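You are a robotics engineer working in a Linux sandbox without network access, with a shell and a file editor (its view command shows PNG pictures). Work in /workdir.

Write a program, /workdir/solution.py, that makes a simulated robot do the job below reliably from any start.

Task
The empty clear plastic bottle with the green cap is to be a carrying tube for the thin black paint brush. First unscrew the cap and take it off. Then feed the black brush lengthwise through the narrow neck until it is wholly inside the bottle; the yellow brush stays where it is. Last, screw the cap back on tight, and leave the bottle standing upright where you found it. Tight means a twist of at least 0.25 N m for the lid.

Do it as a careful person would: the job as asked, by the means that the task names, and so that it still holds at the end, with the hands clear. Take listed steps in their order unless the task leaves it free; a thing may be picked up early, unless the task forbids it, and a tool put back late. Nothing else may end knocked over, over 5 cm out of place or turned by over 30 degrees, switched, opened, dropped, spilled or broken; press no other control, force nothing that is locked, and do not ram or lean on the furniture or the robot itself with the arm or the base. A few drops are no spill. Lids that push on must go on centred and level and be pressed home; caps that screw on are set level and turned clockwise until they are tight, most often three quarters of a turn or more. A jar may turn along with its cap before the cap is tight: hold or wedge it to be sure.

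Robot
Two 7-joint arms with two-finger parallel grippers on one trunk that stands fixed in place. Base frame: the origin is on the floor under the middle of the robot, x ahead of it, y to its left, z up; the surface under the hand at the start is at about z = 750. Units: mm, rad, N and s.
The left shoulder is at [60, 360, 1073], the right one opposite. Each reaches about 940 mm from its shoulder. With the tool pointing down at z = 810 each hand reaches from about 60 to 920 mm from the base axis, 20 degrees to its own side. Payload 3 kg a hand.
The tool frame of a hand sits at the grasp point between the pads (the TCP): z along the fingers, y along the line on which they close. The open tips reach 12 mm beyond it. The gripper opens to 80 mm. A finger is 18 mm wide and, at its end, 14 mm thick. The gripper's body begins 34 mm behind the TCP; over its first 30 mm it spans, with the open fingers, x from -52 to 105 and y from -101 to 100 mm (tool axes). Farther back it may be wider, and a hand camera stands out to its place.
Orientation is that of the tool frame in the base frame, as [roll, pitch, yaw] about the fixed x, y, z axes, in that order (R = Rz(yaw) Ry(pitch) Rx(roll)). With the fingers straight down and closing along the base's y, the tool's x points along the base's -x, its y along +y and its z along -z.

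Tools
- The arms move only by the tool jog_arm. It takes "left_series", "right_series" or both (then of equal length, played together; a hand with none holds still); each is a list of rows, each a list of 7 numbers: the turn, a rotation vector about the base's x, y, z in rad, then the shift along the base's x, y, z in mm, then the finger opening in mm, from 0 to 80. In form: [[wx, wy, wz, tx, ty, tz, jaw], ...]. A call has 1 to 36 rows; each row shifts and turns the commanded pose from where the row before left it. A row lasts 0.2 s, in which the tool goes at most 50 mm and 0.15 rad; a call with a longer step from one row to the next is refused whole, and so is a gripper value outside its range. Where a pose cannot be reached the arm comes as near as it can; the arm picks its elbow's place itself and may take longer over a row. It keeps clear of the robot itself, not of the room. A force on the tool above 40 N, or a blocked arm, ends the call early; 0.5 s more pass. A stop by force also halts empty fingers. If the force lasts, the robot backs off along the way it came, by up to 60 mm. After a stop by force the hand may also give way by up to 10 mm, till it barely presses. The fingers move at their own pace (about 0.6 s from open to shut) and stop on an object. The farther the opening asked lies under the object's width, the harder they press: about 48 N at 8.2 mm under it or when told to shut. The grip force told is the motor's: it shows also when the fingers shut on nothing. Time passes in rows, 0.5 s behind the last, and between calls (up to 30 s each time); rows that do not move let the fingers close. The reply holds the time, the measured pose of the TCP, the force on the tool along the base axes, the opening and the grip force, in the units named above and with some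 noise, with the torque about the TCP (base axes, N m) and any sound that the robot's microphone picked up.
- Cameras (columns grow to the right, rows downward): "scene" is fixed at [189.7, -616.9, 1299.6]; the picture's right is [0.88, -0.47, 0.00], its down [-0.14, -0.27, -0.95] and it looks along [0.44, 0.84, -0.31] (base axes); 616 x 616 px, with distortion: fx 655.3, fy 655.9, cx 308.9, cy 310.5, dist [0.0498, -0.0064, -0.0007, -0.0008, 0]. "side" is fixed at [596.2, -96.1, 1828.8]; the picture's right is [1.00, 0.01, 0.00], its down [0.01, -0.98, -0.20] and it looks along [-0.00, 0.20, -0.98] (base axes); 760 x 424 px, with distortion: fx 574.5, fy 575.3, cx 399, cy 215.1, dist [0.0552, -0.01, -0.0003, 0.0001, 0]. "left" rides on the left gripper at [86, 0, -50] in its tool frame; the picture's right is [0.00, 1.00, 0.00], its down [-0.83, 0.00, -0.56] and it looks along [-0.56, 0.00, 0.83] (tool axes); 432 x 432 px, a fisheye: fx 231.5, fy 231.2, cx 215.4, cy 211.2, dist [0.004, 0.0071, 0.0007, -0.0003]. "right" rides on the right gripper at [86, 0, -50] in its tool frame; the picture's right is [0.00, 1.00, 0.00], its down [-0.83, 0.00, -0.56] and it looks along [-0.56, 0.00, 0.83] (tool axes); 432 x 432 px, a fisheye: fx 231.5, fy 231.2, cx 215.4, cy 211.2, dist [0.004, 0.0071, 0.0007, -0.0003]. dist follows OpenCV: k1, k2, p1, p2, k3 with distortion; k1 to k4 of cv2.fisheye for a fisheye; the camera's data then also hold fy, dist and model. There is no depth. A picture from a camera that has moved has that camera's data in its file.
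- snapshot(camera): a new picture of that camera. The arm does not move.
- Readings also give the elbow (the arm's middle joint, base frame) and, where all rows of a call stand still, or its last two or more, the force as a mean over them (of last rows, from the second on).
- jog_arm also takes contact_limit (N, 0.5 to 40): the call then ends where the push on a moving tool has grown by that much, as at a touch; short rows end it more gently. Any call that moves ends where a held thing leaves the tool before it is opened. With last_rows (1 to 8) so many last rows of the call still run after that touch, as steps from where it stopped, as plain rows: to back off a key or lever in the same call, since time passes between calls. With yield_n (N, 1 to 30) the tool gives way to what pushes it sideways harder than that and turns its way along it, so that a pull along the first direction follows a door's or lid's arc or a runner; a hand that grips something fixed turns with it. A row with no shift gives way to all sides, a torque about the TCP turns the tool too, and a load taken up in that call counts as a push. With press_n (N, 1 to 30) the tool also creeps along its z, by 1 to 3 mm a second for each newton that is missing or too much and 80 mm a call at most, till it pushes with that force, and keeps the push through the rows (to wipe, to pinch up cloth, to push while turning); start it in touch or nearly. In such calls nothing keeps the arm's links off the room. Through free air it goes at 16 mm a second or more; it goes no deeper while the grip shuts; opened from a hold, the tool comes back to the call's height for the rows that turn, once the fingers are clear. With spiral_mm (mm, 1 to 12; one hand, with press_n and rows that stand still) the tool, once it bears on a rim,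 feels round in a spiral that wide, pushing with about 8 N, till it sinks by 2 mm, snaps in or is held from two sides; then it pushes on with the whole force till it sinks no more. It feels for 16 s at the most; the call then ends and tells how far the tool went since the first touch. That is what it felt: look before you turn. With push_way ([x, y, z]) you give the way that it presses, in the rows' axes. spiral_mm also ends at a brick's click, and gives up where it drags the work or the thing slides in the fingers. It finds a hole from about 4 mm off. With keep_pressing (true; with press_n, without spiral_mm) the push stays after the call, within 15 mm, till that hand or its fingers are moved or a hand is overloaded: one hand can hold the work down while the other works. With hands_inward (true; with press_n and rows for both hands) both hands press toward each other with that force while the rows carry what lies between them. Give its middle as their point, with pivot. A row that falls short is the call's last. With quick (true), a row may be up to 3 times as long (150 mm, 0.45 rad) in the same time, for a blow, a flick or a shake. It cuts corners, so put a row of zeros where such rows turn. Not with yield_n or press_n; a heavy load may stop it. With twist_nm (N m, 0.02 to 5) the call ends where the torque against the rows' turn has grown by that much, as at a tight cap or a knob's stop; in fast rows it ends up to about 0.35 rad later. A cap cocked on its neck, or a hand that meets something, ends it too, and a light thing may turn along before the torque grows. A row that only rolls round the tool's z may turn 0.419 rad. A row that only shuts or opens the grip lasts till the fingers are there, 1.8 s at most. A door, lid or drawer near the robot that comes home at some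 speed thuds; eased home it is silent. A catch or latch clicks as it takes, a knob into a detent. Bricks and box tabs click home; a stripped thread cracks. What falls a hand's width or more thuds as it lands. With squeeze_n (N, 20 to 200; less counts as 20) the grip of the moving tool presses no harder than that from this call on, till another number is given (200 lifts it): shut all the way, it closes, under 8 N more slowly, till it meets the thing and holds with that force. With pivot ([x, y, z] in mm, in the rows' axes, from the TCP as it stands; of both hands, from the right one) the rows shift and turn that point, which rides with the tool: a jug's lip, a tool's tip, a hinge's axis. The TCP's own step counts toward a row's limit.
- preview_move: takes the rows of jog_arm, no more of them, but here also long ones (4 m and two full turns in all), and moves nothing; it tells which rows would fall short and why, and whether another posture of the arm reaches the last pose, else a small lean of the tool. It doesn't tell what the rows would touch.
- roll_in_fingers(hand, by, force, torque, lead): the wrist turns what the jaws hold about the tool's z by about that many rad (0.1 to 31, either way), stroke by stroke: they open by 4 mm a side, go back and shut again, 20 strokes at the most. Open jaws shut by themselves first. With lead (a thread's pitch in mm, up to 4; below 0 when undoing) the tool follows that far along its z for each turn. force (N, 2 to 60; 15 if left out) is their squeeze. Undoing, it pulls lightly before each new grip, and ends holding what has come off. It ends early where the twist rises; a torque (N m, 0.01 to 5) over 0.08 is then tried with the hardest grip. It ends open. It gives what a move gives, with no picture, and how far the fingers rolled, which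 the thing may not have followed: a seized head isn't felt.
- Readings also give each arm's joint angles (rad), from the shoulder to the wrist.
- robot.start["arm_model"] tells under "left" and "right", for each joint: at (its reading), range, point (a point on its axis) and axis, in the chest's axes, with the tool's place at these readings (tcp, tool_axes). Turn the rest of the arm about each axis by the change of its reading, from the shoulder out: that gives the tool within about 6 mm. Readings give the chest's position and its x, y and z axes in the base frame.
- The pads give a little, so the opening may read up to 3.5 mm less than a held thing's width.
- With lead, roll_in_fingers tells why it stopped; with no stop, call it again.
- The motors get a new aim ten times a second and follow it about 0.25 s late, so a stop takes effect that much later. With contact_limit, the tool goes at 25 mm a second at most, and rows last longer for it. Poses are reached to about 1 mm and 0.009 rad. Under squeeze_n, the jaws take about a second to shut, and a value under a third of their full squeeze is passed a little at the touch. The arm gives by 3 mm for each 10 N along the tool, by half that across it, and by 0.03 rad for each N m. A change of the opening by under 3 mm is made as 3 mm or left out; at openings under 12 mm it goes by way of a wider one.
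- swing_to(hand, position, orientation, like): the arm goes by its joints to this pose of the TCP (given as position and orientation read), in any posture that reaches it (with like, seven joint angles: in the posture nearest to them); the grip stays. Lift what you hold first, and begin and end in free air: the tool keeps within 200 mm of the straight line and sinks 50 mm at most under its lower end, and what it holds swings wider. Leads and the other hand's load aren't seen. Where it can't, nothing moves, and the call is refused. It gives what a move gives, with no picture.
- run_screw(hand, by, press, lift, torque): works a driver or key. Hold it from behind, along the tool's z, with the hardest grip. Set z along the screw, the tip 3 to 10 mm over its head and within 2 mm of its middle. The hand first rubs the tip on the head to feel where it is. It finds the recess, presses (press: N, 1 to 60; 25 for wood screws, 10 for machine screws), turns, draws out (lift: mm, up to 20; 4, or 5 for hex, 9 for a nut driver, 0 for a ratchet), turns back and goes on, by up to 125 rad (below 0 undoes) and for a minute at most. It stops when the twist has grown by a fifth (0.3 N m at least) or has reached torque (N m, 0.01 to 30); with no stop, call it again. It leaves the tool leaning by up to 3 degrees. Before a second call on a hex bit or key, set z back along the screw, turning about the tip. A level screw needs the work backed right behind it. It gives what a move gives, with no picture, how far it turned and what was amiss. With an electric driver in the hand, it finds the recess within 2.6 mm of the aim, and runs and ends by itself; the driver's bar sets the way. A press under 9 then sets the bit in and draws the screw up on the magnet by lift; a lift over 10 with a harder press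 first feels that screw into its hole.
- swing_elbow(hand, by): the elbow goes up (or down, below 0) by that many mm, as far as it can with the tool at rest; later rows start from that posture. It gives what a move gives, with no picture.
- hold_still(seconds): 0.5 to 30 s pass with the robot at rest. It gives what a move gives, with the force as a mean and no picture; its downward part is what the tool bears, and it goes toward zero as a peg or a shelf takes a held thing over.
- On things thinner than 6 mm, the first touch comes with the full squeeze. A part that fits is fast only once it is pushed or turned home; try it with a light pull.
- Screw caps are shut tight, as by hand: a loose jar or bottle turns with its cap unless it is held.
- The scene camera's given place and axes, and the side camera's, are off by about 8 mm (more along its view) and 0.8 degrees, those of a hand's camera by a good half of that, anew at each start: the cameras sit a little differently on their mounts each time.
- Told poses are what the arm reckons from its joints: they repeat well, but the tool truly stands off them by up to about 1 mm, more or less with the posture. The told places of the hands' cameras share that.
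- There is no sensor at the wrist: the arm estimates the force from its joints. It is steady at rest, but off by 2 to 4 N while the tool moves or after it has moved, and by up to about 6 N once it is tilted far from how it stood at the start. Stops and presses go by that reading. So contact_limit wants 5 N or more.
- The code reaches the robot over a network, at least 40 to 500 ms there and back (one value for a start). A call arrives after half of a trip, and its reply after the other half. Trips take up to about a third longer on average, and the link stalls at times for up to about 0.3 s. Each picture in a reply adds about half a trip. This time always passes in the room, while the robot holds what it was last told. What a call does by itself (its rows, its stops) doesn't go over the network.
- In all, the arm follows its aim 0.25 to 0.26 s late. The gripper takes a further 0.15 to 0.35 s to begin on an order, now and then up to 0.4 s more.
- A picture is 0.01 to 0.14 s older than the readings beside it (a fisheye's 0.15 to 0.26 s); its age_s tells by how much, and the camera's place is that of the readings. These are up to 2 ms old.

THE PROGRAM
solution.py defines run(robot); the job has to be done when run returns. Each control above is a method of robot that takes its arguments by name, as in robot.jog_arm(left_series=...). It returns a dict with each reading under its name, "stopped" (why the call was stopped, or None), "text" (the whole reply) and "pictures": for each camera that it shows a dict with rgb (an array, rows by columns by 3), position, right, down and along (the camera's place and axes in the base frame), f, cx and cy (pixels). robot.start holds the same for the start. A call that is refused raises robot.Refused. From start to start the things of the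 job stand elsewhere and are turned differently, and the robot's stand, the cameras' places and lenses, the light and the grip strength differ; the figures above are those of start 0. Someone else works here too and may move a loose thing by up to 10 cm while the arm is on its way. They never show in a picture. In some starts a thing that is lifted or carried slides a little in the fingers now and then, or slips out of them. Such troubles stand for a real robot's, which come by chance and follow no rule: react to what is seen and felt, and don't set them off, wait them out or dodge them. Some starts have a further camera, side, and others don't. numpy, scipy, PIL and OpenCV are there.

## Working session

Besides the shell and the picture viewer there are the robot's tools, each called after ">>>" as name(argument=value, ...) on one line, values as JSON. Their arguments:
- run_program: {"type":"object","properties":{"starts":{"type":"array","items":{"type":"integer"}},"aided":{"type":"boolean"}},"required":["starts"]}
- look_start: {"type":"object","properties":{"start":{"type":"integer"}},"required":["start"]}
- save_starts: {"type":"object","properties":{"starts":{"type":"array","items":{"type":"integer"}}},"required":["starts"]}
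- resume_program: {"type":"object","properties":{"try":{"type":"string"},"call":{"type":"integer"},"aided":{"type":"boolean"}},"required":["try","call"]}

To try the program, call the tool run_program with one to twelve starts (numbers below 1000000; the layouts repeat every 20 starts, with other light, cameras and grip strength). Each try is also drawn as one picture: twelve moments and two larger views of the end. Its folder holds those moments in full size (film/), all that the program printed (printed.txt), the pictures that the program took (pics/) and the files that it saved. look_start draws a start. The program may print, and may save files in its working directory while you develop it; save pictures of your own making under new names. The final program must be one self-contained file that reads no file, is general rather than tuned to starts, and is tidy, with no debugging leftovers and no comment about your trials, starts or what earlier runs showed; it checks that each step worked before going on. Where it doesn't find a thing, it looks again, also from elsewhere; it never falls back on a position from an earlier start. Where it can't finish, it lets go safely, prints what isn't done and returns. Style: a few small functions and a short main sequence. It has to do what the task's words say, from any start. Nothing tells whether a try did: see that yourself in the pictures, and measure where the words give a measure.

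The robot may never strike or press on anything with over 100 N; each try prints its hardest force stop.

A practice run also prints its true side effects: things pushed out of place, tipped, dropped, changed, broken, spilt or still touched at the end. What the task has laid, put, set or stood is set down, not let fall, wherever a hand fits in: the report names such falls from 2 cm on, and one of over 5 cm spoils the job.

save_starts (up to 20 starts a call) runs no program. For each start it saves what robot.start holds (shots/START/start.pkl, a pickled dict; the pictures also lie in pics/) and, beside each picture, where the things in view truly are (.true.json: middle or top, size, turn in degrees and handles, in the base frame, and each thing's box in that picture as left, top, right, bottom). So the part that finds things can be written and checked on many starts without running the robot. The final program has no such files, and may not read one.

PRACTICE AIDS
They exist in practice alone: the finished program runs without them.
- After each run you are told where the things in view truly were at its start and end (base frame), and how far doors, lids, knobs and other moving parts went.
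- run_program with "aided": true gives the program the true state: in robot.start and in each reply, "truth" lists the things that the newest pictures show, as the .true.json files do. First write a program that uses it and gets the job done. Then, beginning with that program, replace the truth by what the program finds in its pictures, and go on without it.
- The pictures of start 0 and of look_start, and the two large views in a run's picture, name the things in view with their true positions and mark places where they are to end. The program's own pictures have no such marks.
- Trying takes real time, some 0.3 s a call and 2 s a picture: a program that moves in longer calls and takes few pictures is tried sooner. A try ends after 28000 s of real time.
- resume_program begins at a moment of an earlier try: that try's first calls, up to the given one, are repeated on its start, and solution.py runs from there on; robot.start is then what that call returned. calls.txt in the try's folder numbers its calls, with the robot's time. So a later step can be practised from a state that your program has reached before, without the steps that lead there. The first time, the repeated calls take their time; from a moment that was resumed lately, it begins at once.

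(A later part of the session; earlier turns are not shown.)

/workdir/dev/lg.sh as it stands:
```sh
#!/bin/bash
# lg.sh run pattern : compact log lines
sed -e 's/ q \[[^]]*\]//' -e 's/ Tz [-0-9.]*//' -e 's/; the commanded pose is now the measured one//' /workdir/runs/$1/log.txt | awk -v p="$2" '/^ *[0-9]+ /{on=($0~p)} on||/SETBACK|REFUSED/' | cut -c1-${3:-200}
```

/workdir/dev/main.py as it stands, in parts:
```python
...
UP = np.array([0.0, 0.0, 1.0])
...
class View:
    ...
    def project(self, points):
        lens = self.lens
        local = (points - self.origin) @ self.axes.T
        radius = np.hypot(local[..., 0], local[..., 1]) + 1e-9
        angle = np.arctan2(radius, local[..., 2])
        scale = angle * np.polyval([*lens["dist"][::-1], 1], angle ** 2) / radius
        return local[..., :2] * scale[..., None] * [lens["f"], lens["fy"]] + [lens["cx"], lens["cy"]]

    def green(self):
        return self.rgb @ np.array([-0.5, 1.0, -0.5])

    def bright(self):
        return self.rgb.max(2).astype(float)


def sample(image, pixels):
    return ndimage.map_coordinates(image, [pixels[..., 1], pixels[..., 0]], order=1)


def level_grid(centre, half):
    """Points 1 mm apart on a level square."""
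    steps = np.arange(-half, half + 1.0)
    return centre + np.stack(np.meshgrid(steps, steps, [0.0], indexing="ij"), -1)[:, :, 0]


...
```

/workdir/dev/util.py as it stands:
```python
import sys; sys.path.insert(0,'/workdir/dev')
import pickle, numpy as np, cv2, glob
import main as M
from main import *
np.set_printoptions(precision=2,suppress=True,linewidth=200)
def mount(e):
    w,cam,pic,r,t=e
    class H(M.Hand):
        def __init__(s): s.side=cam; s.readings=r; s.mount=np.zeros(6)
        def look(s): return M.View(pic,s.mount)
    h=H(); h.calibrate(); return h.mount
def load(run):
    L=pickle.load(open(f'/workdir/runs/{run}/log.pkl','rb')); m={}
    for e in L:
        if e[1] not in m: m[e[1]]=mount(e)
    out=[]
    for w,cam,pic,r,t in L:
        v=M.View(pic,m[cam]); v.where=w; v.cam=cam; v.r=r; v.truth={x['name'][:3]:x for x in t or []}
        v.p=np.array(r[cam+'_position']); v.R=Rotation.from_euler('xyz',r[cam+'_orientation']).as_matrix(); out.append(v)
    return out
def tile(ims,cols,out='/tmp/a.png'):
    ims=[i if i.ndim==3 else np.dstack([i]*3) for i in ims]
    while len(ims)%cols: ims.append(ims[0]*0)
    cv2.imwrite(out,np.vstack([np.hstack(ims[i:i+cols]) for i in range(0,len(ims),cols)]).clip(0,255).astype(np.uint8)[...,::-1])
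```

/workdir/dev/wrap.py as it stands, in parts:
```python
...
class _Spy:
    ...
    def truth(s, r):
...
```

View /workdir/start0/pics/000_scene.png

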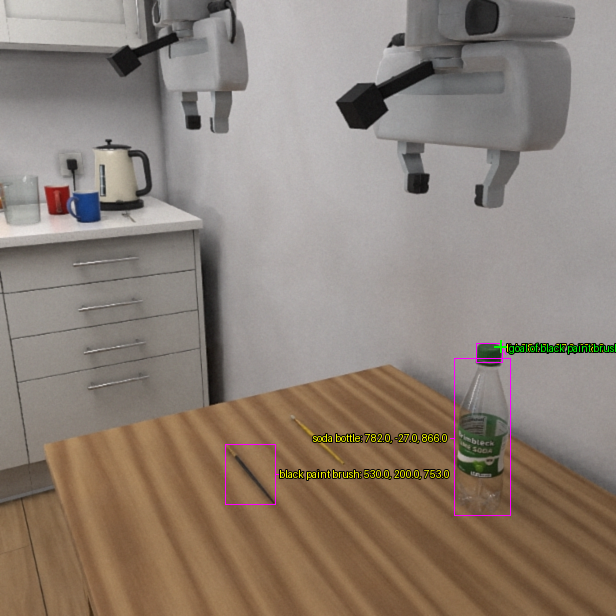

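```bash
cd /workdir && dev/lg.sh 009_start7 . 230 | head -170
```

```text
  2  snap left #0
      truth soda[570, -54, 866] y154 t0  | blac[480, 150, 753] y180 t89  | lid[570, -54, 978] y154 t0 
  4  snap right #1
      truth soda[570, -54, 866] y154 t0  | blac[480, 150, 753] y180 t89  | lid[570, -54, 978] y154 t0 
  5 t4  jog_ L [449.8, 300.0, 1199.7] w 80.0 F [1.2, 1.4, 2.1]   
  6 t6 fetch_bottle/find_bottle jog_ R [450.1, -199.8, 1229.9] w 80.0 F [1.4, 0.2, 1.4]   
  8 fetch_bottle/find_bottle snap right #2
      truth soda[570, -54, 866] y154 t0  | blac[480, 150, 753] y180 t89  | lid[570, -54, 978] y154 t0 
       fit_green [[569.81, -54.18, 750.0], 1.0]
       see_bottle [569.81, -54.18, 750.0]
  9 t12 fetch_bottle/face_bottle jog_ R [586.8, -183.5, 1110.5] w 80.0 F [1.5, -2.5, 1.1]   
 11 fetch_bottle/face_bottle snap right #3
      truth soda[570, -54, 866] y154 t0  | blac[480, 150, 753] y180 t89  | lid[570, -54, 978] y154 t0 
       fit_green [[569.19, -53.58, 750.0], 1.0]
       see_bottle [569.19, -53.58, 750.0]
 12 t15 fetch_bottle/hold_bottle/face_bottle jog_ R [579.3, -127.6, 974.2] w 80.0 F [1.5, 0.0, 0.8]   
 14 fetch_bottle/hold_bottle/face_bottle snap right #4
      truth soda[570, -54, 866] y154 t0  | blac[480, 150, 753] y180 t89  | lid[570, -54, 978] y154 t0 
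       fit_green [[569.82, -53.96, 750.0], 0.67]
       see_bottle [569.82, -53.96, 750.0]
 15 t20 fetch_bottle/hold_bottle jog_ R [570.6, -56.9, 866.1] w 80.0 F [1.3, -0.7, 1.5]   
 16 t21 fetch_bottle/hold_bottle jog_ R [570.4, -56.9, 866.2] w 60.2 F [1.3, -0.8, 1.7] {'squeeze_n': 25}  
 17 t23 fetch_bottle/stand_bottle jog_ R [570.4, -56.9, 878.0] w 60.2 F [0.0, -2.1, 0.6]   
 18 t26 fetch_bottle/stand_bottle jog_ R [500.5, -193.1, 878.2] w 59.5 F [0.5, -0.2, 0.8]   
 19 t28 fetch_bottle/stand_bottle jog_ R [500.1, -192.6, 862.9] w 59.5 F [0.7, 0.4, 2.1] {'contact_limit': 5}  STOP stopped in row 10 (right hand): the force on the tool changed by as much as was asked; the commanded pose now lies
 20 t30 fetch_bottle/stand_bottle jog_ R [500.1, -192.6, 862.9] w 80.0 F [0.5, 0.3, 2.2]   
 21 t32 fetch_bottle/stand_bottle jog_ R [514.9, -251.3, 882.9] w 80.0 F [0.7, -1.3, 1.1]   
 22 t33 fetch_bottle/hold_bottle/face_bottle jog_ R [518.2, -262.9, 975.0] w 80.0 F [0.7, 0.6, 0.8]   
 24 fetch_bottle/hold_bottle/face_bottle snap right #5
      truth soda[491, -197, 866] y166 t0  | blac[480, 150, 753] y180 t89  | lid[491, -197, 978] y166 t0 
       fit_green [[491.15, -196.48, 750.0], 0.63]
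       see_bottle [491.15, -196.48, 750.0]
 25 t37 fetch_bottle/hold_bottle jog_ R [492.6, -199.8, 866.3] w 80.0 F [0.7, -2.1, 0.9]   
 26 t39 fetch_bottle/hold_bottle jog_ R [492.6, -199.8, 866.3] w 60.1 F [0.8, -2.1, 1.0] {'squeeze_n': 25}  
 27 t43 take_cap_off jog_ L [490.3, -196.6, 1150.7] w 80.0 F [1.1, 1.5, 1.5]   
 28 t45 take_cap_off/measure_bottle jog_ L [491.4, -196.5, 1028.3] w 80.0 F [0.9, -0.2, 1.2]   
 30 take_cap_off/measure_bottle snap left #6
      truth soda[491, -196, 867] y166 t0  | blac[480, 150, 753] y180 t89  | lid[491, -196, 979] y166 t0 
 31 t51 take_cap_off/measure_bottle jog_ L [491.6, -196.8, 1028.7] w 80.0 F [1.2, 0.3, 1.1]   
 33 take_cap_off/measure_bottle snap left #7
      truth soda[491, -196, 867] y166 t0  | blac[480, 150, 753] y180 t89  | lid[491, -196, 979] y166 t0 
       fit_green [[491.7, -196.32, 751.41], 0.93]
       see_bottle [491.7, -196.32, 751.41]
 34 t53 take_cap_off jog_ L [492.1, -196.6, 1005.4] w 50.0 F [0.4, 0.4, 1.1]   
 35 t54 take_cap_off jog_ L [491.3, -195.9, 985.1] w 50.0 F [1.2, 0.4, 0.7]   
 36 t56 take_cap_off jog_ L [491.3, -196.0, 985.2] w 30.5 F [1.3, 0.0, 0.9] {'squeeze_n': 40}  
 38 take_cap_off snap left #8
      truth soda[491, -196, 867] y166 t0  | blac[480, 150, 753] y180 t89  | lid[491, -196, 979] y166 t0 in[-0.2, -0.3, 6.2]
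 39 t88 take_cap_off roll L [491.7, -197.1, 995.1] w 30.8 F [1.8, 0.0, 0.7] {'by': -15, 'force': 30, 'lead': -3} ['fingers rolled: -6.126', 'strokes: 4'] STOP it has come off its thread and is still held
 40 t89 take_cap_off jog_ L [491.6, -197.1, 1019.2] w 30.6 F [1.6, -0.2, 0.6]   
 42 take_cap_off snap left #9
      truth soda[491, -196, 867] y166 t0  | blac[480, 150, 753] y180 t89  | lid[491, -197, 1013] y158 t0 in[0.4, 0.6, 6.2]
 43 t95 take_cap_off jog_ L [491.6, -197.0, 1019.2] w 30.6 F [1.5, 0.5, 1.9]   
 44 t98 take_cap_off jog_ L [590.5, -50.2, 1019.4] w 30.6 F [1.4, 0.2, 2.4]   
 45 t101 take_cap_off jog_ L [589.3, -50.5, 778.1] w 30.5 F [1.3, 1.1, 1.7]   
 46 t103 take_cap_off jog_ L [589.6, -50.1, 765.0] w 30.5 F [2.2, -0.3, 1.4] {'contact_limit': 5}  STOP stopped in row 9 (left hand): the force on the tool changed by as much as was asked; the commanded pose now lies on the row's 
 48 take_cap_off snap left #10
      truth soda[491, -196, 867] y166 t0  | blac[480, 150, 753] y180 t89  | lid[589, -50, 758] y-16 t1 in[-0.0, -0.7, 7.0]
 49 t106 take_cap_off jog_ L [589.6, -50.3, 765.0] w 50.5 F [2.2, -0.4, 1.2]   
 50 t108 take_cap_off jog_ L [589.4, -50.0, 1039.6] w 50.5 F [1.5, 0.0, 0.6]   
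 51 t113 take_cap_off/measure_bottle jog_ L [492.1, -196.9, 1030.4] w 80.0 F [0.8, -0.4, 0.1]   
 53 take_cap_off/measure_bottle snap left #11
      truth soda[491, -196, 867] y166 t0  | blac[480, 150, 753] y180 t89  | lid[590, -50, 758] y-16 t0 
 54 t119 take_cap_off/measure_bottle jog_ L [492.1, -196.5, 1030.4] w 80.0 F [2.1, 0.2, 0.2]   
 56 take_cap_off/measure_bottle snap left #12
      truth soda[491, -196, 867] y166 t0  | blac[480, 150, 753] y180 t89  | lid[590, -50, 758] y-16 t0 
       fit_green [[491.37, -196.13, 751.28], 0.7]
       see_bottle [491.37, -196.13, 751.28]
 57 t125 pick_brush jog_ L [480.0, 170.0, 1070.3] w 80.0 F [0.9, 0.4, 0.1]   
 59 pick_brush snap left #13
      truth soda[491, -196, 867] y166 t0  | blac[480, 150, 753] y180 t89  | lid[590, -50, 758] y-16 t0 
       see_brush [[479.61, 63.0, 753.0], [480.09, 196.0, 753.0]]
 60 t130 pick_brush jog_ L [479.7, 176.3, 864.8] w 80.0 F [1.2, -0.3, 2.4]   
 62 pick_brush snap left #14
      truth soda[491, -196, 867] y166 t0  | blac[480, 150, 753] y180 t89  | lid[590, -50, 758] y-16 t0 
       see_brush [[479.77, 61.5, 753.0], [480.56, 196.51, 753.0]]
 63 t133 pick_brush jog_ L [480.6, 209.0, 772.5] w 26.5 F [1.4, 0.1, 2.7]   
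 64 t135 pick_brush jog_ L [480.8, 208.7, 762.6] w 26.5 F [1.6, 0.2, 2.7] {'contact_limit': 5}  STOP stopped in row 7 (left hand): the force on the tool changed by as much as was asked; the commanded pose now lies on the row's lin
 65 t136 pick_brush jog_ L [480.7, 208.7, 763.7] w 26.5 F [0.4, -0.2, 2.6]   
 66 t138 pick_brush jog_ L [480.6, 208.7, 763.4] w 4.4 F [1.3, -0.4, 2.7] {'squeeze_n': 30}  
 68 pick_brush snap left #15
      truth soda[491, -196, 867] y166 t0  | blac[480, 150, 753] y180 t89 inL[-58.7, -0.3, 10.3] | lid[590, -50, 758] y-16 t0 
 69 t141 pick_brush jog_ L [480.4, 208.7, 803.1] w 4.4 F [1.3, 0.4, 0.5]   
 70 t145 feed_brush jog_ L [499.6, 179.9, 979.9] w 4.4 F [0.7, 0.4, 1.7]   
 71 t150 feed_brush jog_ L [500.0, 180.1, 980.1] w 4.4 F [3.6, 0.2, 4.2]   
 72 t153 feed_brush jog_ L [524.6, -65.2, 1151.4] w 4.4 F [4.6, 0.6, 3.3]   
 74 feed_brush snap left #16
      truth soda[491, -196, 867] y166 t0  | blac[521, -77, 1092] y-14 t2 inL[-59.3, 0.7, 12.2] | lid[590, -50, 758] y-16 t0 
 76 feed_brush snap right #17
      truth soda[491, -196, 867] y166 t0  | blac[521, -77, 1092] y-14 t2 inL[-59.3, 0.6, 12.2] | lid[590, -50, 758] y-16 t0 
 77 t157 feed_brush jog_ L [493.3, -187.3, 1146.3] w 4.4 F [3.7, 1.6, 4.4]   
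 79 feed_brush snap left #18
      truth soda[491, -196, 867] y166 t0  | blac[490, -198, 1087] y-14 t2 inL[-59.4, 0.7, 11.7] | lid[590, -50, 758] y-16 t0 
 80 t162 feed_brush jog_ L [493.8, -187.2, 999.8] w 4.4 F [3.9, 0.9, 4.8]   
 82 feed_brush snap left #19
      truth soda[491, -196, 867] y166 t0  | blac[491, -199, 941] y-14 t2 inL[-59.0, -0.2, 12.1] | lid[590, -50, 758] y-16 t0 
 83 t165 feed_brush jog_ L [493.9, -187.2, 999.9] w 16.4 F [2.6, 0.8, 5.2]   
 85 feed_brush snap left #20
      truth soda[491, -196, 867] y166 t0  | blac[494, -193, 844] y-15 t6  | lid[590, -50, 758] y-16 t0 
 86 t167 feed_brush jog_ L [519.1, -89.6, 1039.3] w 16.4 F [4.0, 1.3, 5.1]   
 88 feed_brush snap left #21
      truth soda[491, -196, 867] y166 t0  | blac[494, -192, 844] y-15 t6  | lid[590, -50, 758] y-16 t0 
 90 feed_brush snap right #22
      truth soda[491, -196, 867] y166 t0  | blac[494, -192, 844] y-15 t6  | lid[590, -50, 758] y-16 t0 
 91 t175 put_cap_on jog_ L [518.4, -90.1, 1120.0] w 16.4 F [1.4, 0.5, 1.9]   
 92 t176 put_cap_on/measure_bottle jog_ L [491.3, -195.6, 1029.6] w 80.0 F [1.6, 0.9, 0.9]   
 94 put_cap_on/measure_bottle snap left #23
      truth soda[491, -196, 867] y166 t0  | blac[494, -192, 844] y-15 t6  | lid[590, -50, 758] y-16 t0 
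 95 t182 put_cap_on/measure_bottle jog_ L [491.6, -196.0, 1030.6] w 80.0 F [1.1, 1.0, 1.9]   
 97 put_cap_on/measure_bottle snap left #24
      truth soda[491, -196, 867] y166 t0  | blac[494, -193, 844] y-15 t6  | lid[590, -50, 758] y-16 t0 
       fit_green [[491.51, -196.69, 750.9], 0.63]
       see_bottle [491.51, -196.69, 750.9]
 98 t185 put_cap_on jog_ L [590.4, -49.7, 1029.9] w 80.0 F [0.1, 0.5, 0.6]   
100 put_cap_on snap left #25
      truth soda[491, -196, 867] y166 t0  | blac[494, -193, 844] y-15 t6  | lid[590, -50, 758] y-16 t0 
101 t189 put_cap_on jog_ L [590.0, -49.5, 820.3] w 80.0 F [1.5, -0.7, 2.0]   
103 put_cap_on snap left #26
      truth soda[491, -196, 867] y166 t0  | blac[494, -193, 844] y-15 t6  | lid[590, -50, 758] y-16 t0 
104 t193 put_cap_on jog_ L [589.9, -50.6, 819.7] w 80.0 F [1.1, -0.8, 2.3]   
106 put_cap_on snap left #27
      truth soda[491, -196, 867] y166 t0  | blac[494, -193, 844] y-15 t6  | lid[590, -50, 758] y-16 t0 
107 t196 put_cap_on jog_ L [590.3, -49.8, 764.7] w 50.2 F [1.1, 0.9, 1.9]   
108 t198 put_cap_on jog_ L [590.2, -49.9, 764.7] w 30.4 F [1.0, 0.9, 1.9] {'squeeze_n': 40}  
110 put_cap_on snap left #28
      truth soda[491, -196, 867] y166 t0  | blac[494, -193, 844] y-15 t6  | lid[590, -50, 758] y-16 t0 in[-0.3, -0.2, 6.7]
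111 t202 put_cap_on jog_ L [589.7, -49.7, 1014.9] w 30.4 F [1.9, 1.2, 2.0]   
112 t203 put_cap_on jog_ L [492.1, -196.6, 1015.5] w 30.4 F [1.0, 0.1, 0.5]   
114 put_cap_on snap left #29
      truth soda[491, -196, 867] y166 t0  | blac[494, -193, 844] y-15 t6  | lid[492, -197, 1005] y-18 t0 in[-0.3, 0.1, 10.4]
115 t205 put_cap_on jog_ L [490.9, -197.4, 1011.2] w 30.4 F [1.1, 1.2, 1.9]   
116 t207 put_cap_on jog_ L [491.6, -197.4, 1001.7] w 30.4 F [1.3, 0.8, 3.7] {'contact_limit': 5}  
117 t208 put_cap_on jog_ L [491.2, -196.3, 1009.4] w 30.4 F [2.2, 0.3, 0.3]   
118 t209 put_cap_on jog_ L [491.0, -196.5, 1000.0] w 30.4 F [0.8, 1.2, 0.3] {'contact_limit': 5}  
119 t210 put_cap_on jog_ L [491.6, -196.5, 1011.0] w 30.4 F [0.8, -0.4, 1.0]   
120 t212 put_cap_on jog_ L [492.1, -196.5, 1000.9] w 30.4 F [1.2, 1.4, 1.1] {'contact_limit': 5}  
121 t212 put_cap_on jog_ L [491.9, -196.2, 1010.4] w 30.4 F [1.3, 0.5, 0.4]   
122 t214 put_cap_on jog_ L [491.2, -196.7, 1000.8] w 30.4 F [1.6, 0.5, 0.2] {'contact_limit': 5}  
123 t216 put_cap_on jog_ L [491.8, -196.5, 992.6] w 30.4 F [2.4, 0.0, 0.9] {'contact_limit': 5}  STOP stopped in row 6 (left hand): the force on the tool changed by as much as was asked; the commanded pose now lies on the row's li
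125 put_cap_on snap left #30
      truth soda[491, -197, 867] y166 t0  | blac[495, -193, 844] y-14 t6  | lid[491, -197, 982] y-18 t0 in[-0.8, -0.5, 10.5]
126 t234 put_cap_on jog_ L [486.8, -194.7, 992.6] w 30.4 F [10.9, -1.5, 7.6] {'press_n': 8, 'spiral_mm': 5} ['the left tool went since the first touch: [-5.1, 2.0, 0.3]'] 
SETBACK the cap does not go onto the neck
```

```bash
cd /workdir && cat > /tmp/t1.py <<'EOF'
import sys; sys.path.insert(0,'/workdir/dev')
from util import *
ims=[]
for s in (0,4,7,11,14):
    V=load(f'009_start{s}')
    out=[]
    for i,v in enumerate(V):
        if v.where.endswith('measure_bottle'):
            c=np.array(v.truth['sod']['centre'],float); c[2]=751
            g=level_grid(c+UP*236,8)
            a=sample(v.green(),v.project(g)); b=sample(v.bright(),v.project(g))
            lid=v.truth.get('lid',{'centre':[0,0,0]})['centre'][2]>900
            out.append((i,'C' if lid else 'b',np.percentile(a,[25,50]).round().tolist(),np.percentile(a/b,[25,50]).round(2).tolist()))
    print(s,out)
    for i,v in enumerate(V):
        if v.where=='feed_brush' and v.cam=='left' and i in(16,18):
            y,z=np.meshgrid(np.arange(-30,30.1,.5),np.arange(60,-10.1,-.5))
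            g=np.stack([np.full_like(y,-147),y,z],-1)
            px=v.project(v.p+g@v.R.T)
            ims.append(cv2.resize(np.dstack([sample(v.rgb[...,k].astype(float),px) for k in range(3)]),None,fx=1.6,fy=1.6))
tile(ims,5)
EOF
python3 /tmp/t1.py
```

```text
0 [(6, 'C', [34.0, 35.0], [0.43, 0.43]), (7, 'C', [32.0, 33.0], [0.46, 0.46]), (11, 'b', [-0.0, 0.0], [-0.0, 0.0]), (12, 'b', [-0.0, 0.0], [-0.0, 0.0]), (23, 'b', [-0.0, 0.0], [-0.0, 0.0]), (24, 'b', [0.0, 1.0], [0.0, 0.0]), (31, 'C', [35.0, 35.0], [0.43, 0.43]), (32, 'C', [36.0, 36.0], [0.45, 0.46])]
4 [(6, 'C', [37.0, 38.0], [0.43, 0.43]), (7, 'C', [39.0, 40.0], [0.46, 0.47]), (11, 'b', [-1.0, -0.0], [-0.01, -0.0]), (12, 'b', [-1.0, 0.0], [-0.0, 0.0]), (23, 'b', [-1.0, -0.0], [-0.01, -0.0]), (24, 'b', [-0.0, 0.0], [-0.0, 0.0]), (31, 'C', [37.0, 38.0], [0.43, 0.44]), (32, 'C', [40.0, 41.0], [0.46, 0.47])]
7 [(6, 'C', [32.0, 32.0], [0.41, 0.41]), (7, 'C', [34.0, 34.0], [0.45, 0.46]), (11, 'b', [-2.0, -1.0], [-0.02, -0.01]), (12, 'b', [-3.0, -2.0], [-0.02, -0.01]), (23, 'b', [-2.0, -1.0], [-0.02, -0.01]), (24, 'b', [-3.0, -2.0], [-0.02, -0.01])]
11 [(6, 'C', [34.0, 34.0], [0.42, 0.43]), (7, 'C', [34.0, 35.0], [0.46, 0.46]), (11, 'b', [-1.0, -1.0], [-0.01, -0.01]), (12, 'b', [-1.0, -1.0], [-0.01, -0.01]), (24, 'b', [-1.0, -1.0], [-0.01, -0.01]), (25, 'b', [-1.0, -1.0], [-0.01, -0.01]), (32, 'C', [31.0, 32.0], [0.41, 0.42]), (33, 'C', [34.0, 34.0], [0.45, 0.45])]
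14 [(6, 'C', [39.0, 40.0], [0.42, 0.42]), (7, 'C', [39.0, 40.0], [0.47, 0.48]), (11, 'b', [-0.0, 0.0], [-0.0, 0.0]), (12, 'b', [-0.0, 0.0], [-0.0, 0.0]), (23, 'b', [-0.0, 0.0], [-0.0, 0.0]), (24, 'b', [-0.0, 0.0], [-0.0, 0.0]), (31, 'C', [39.0, 40.0], [0.43, 0.43]), (32, 'C', [42.0, 43.0], [0.47, 0.47])]
```

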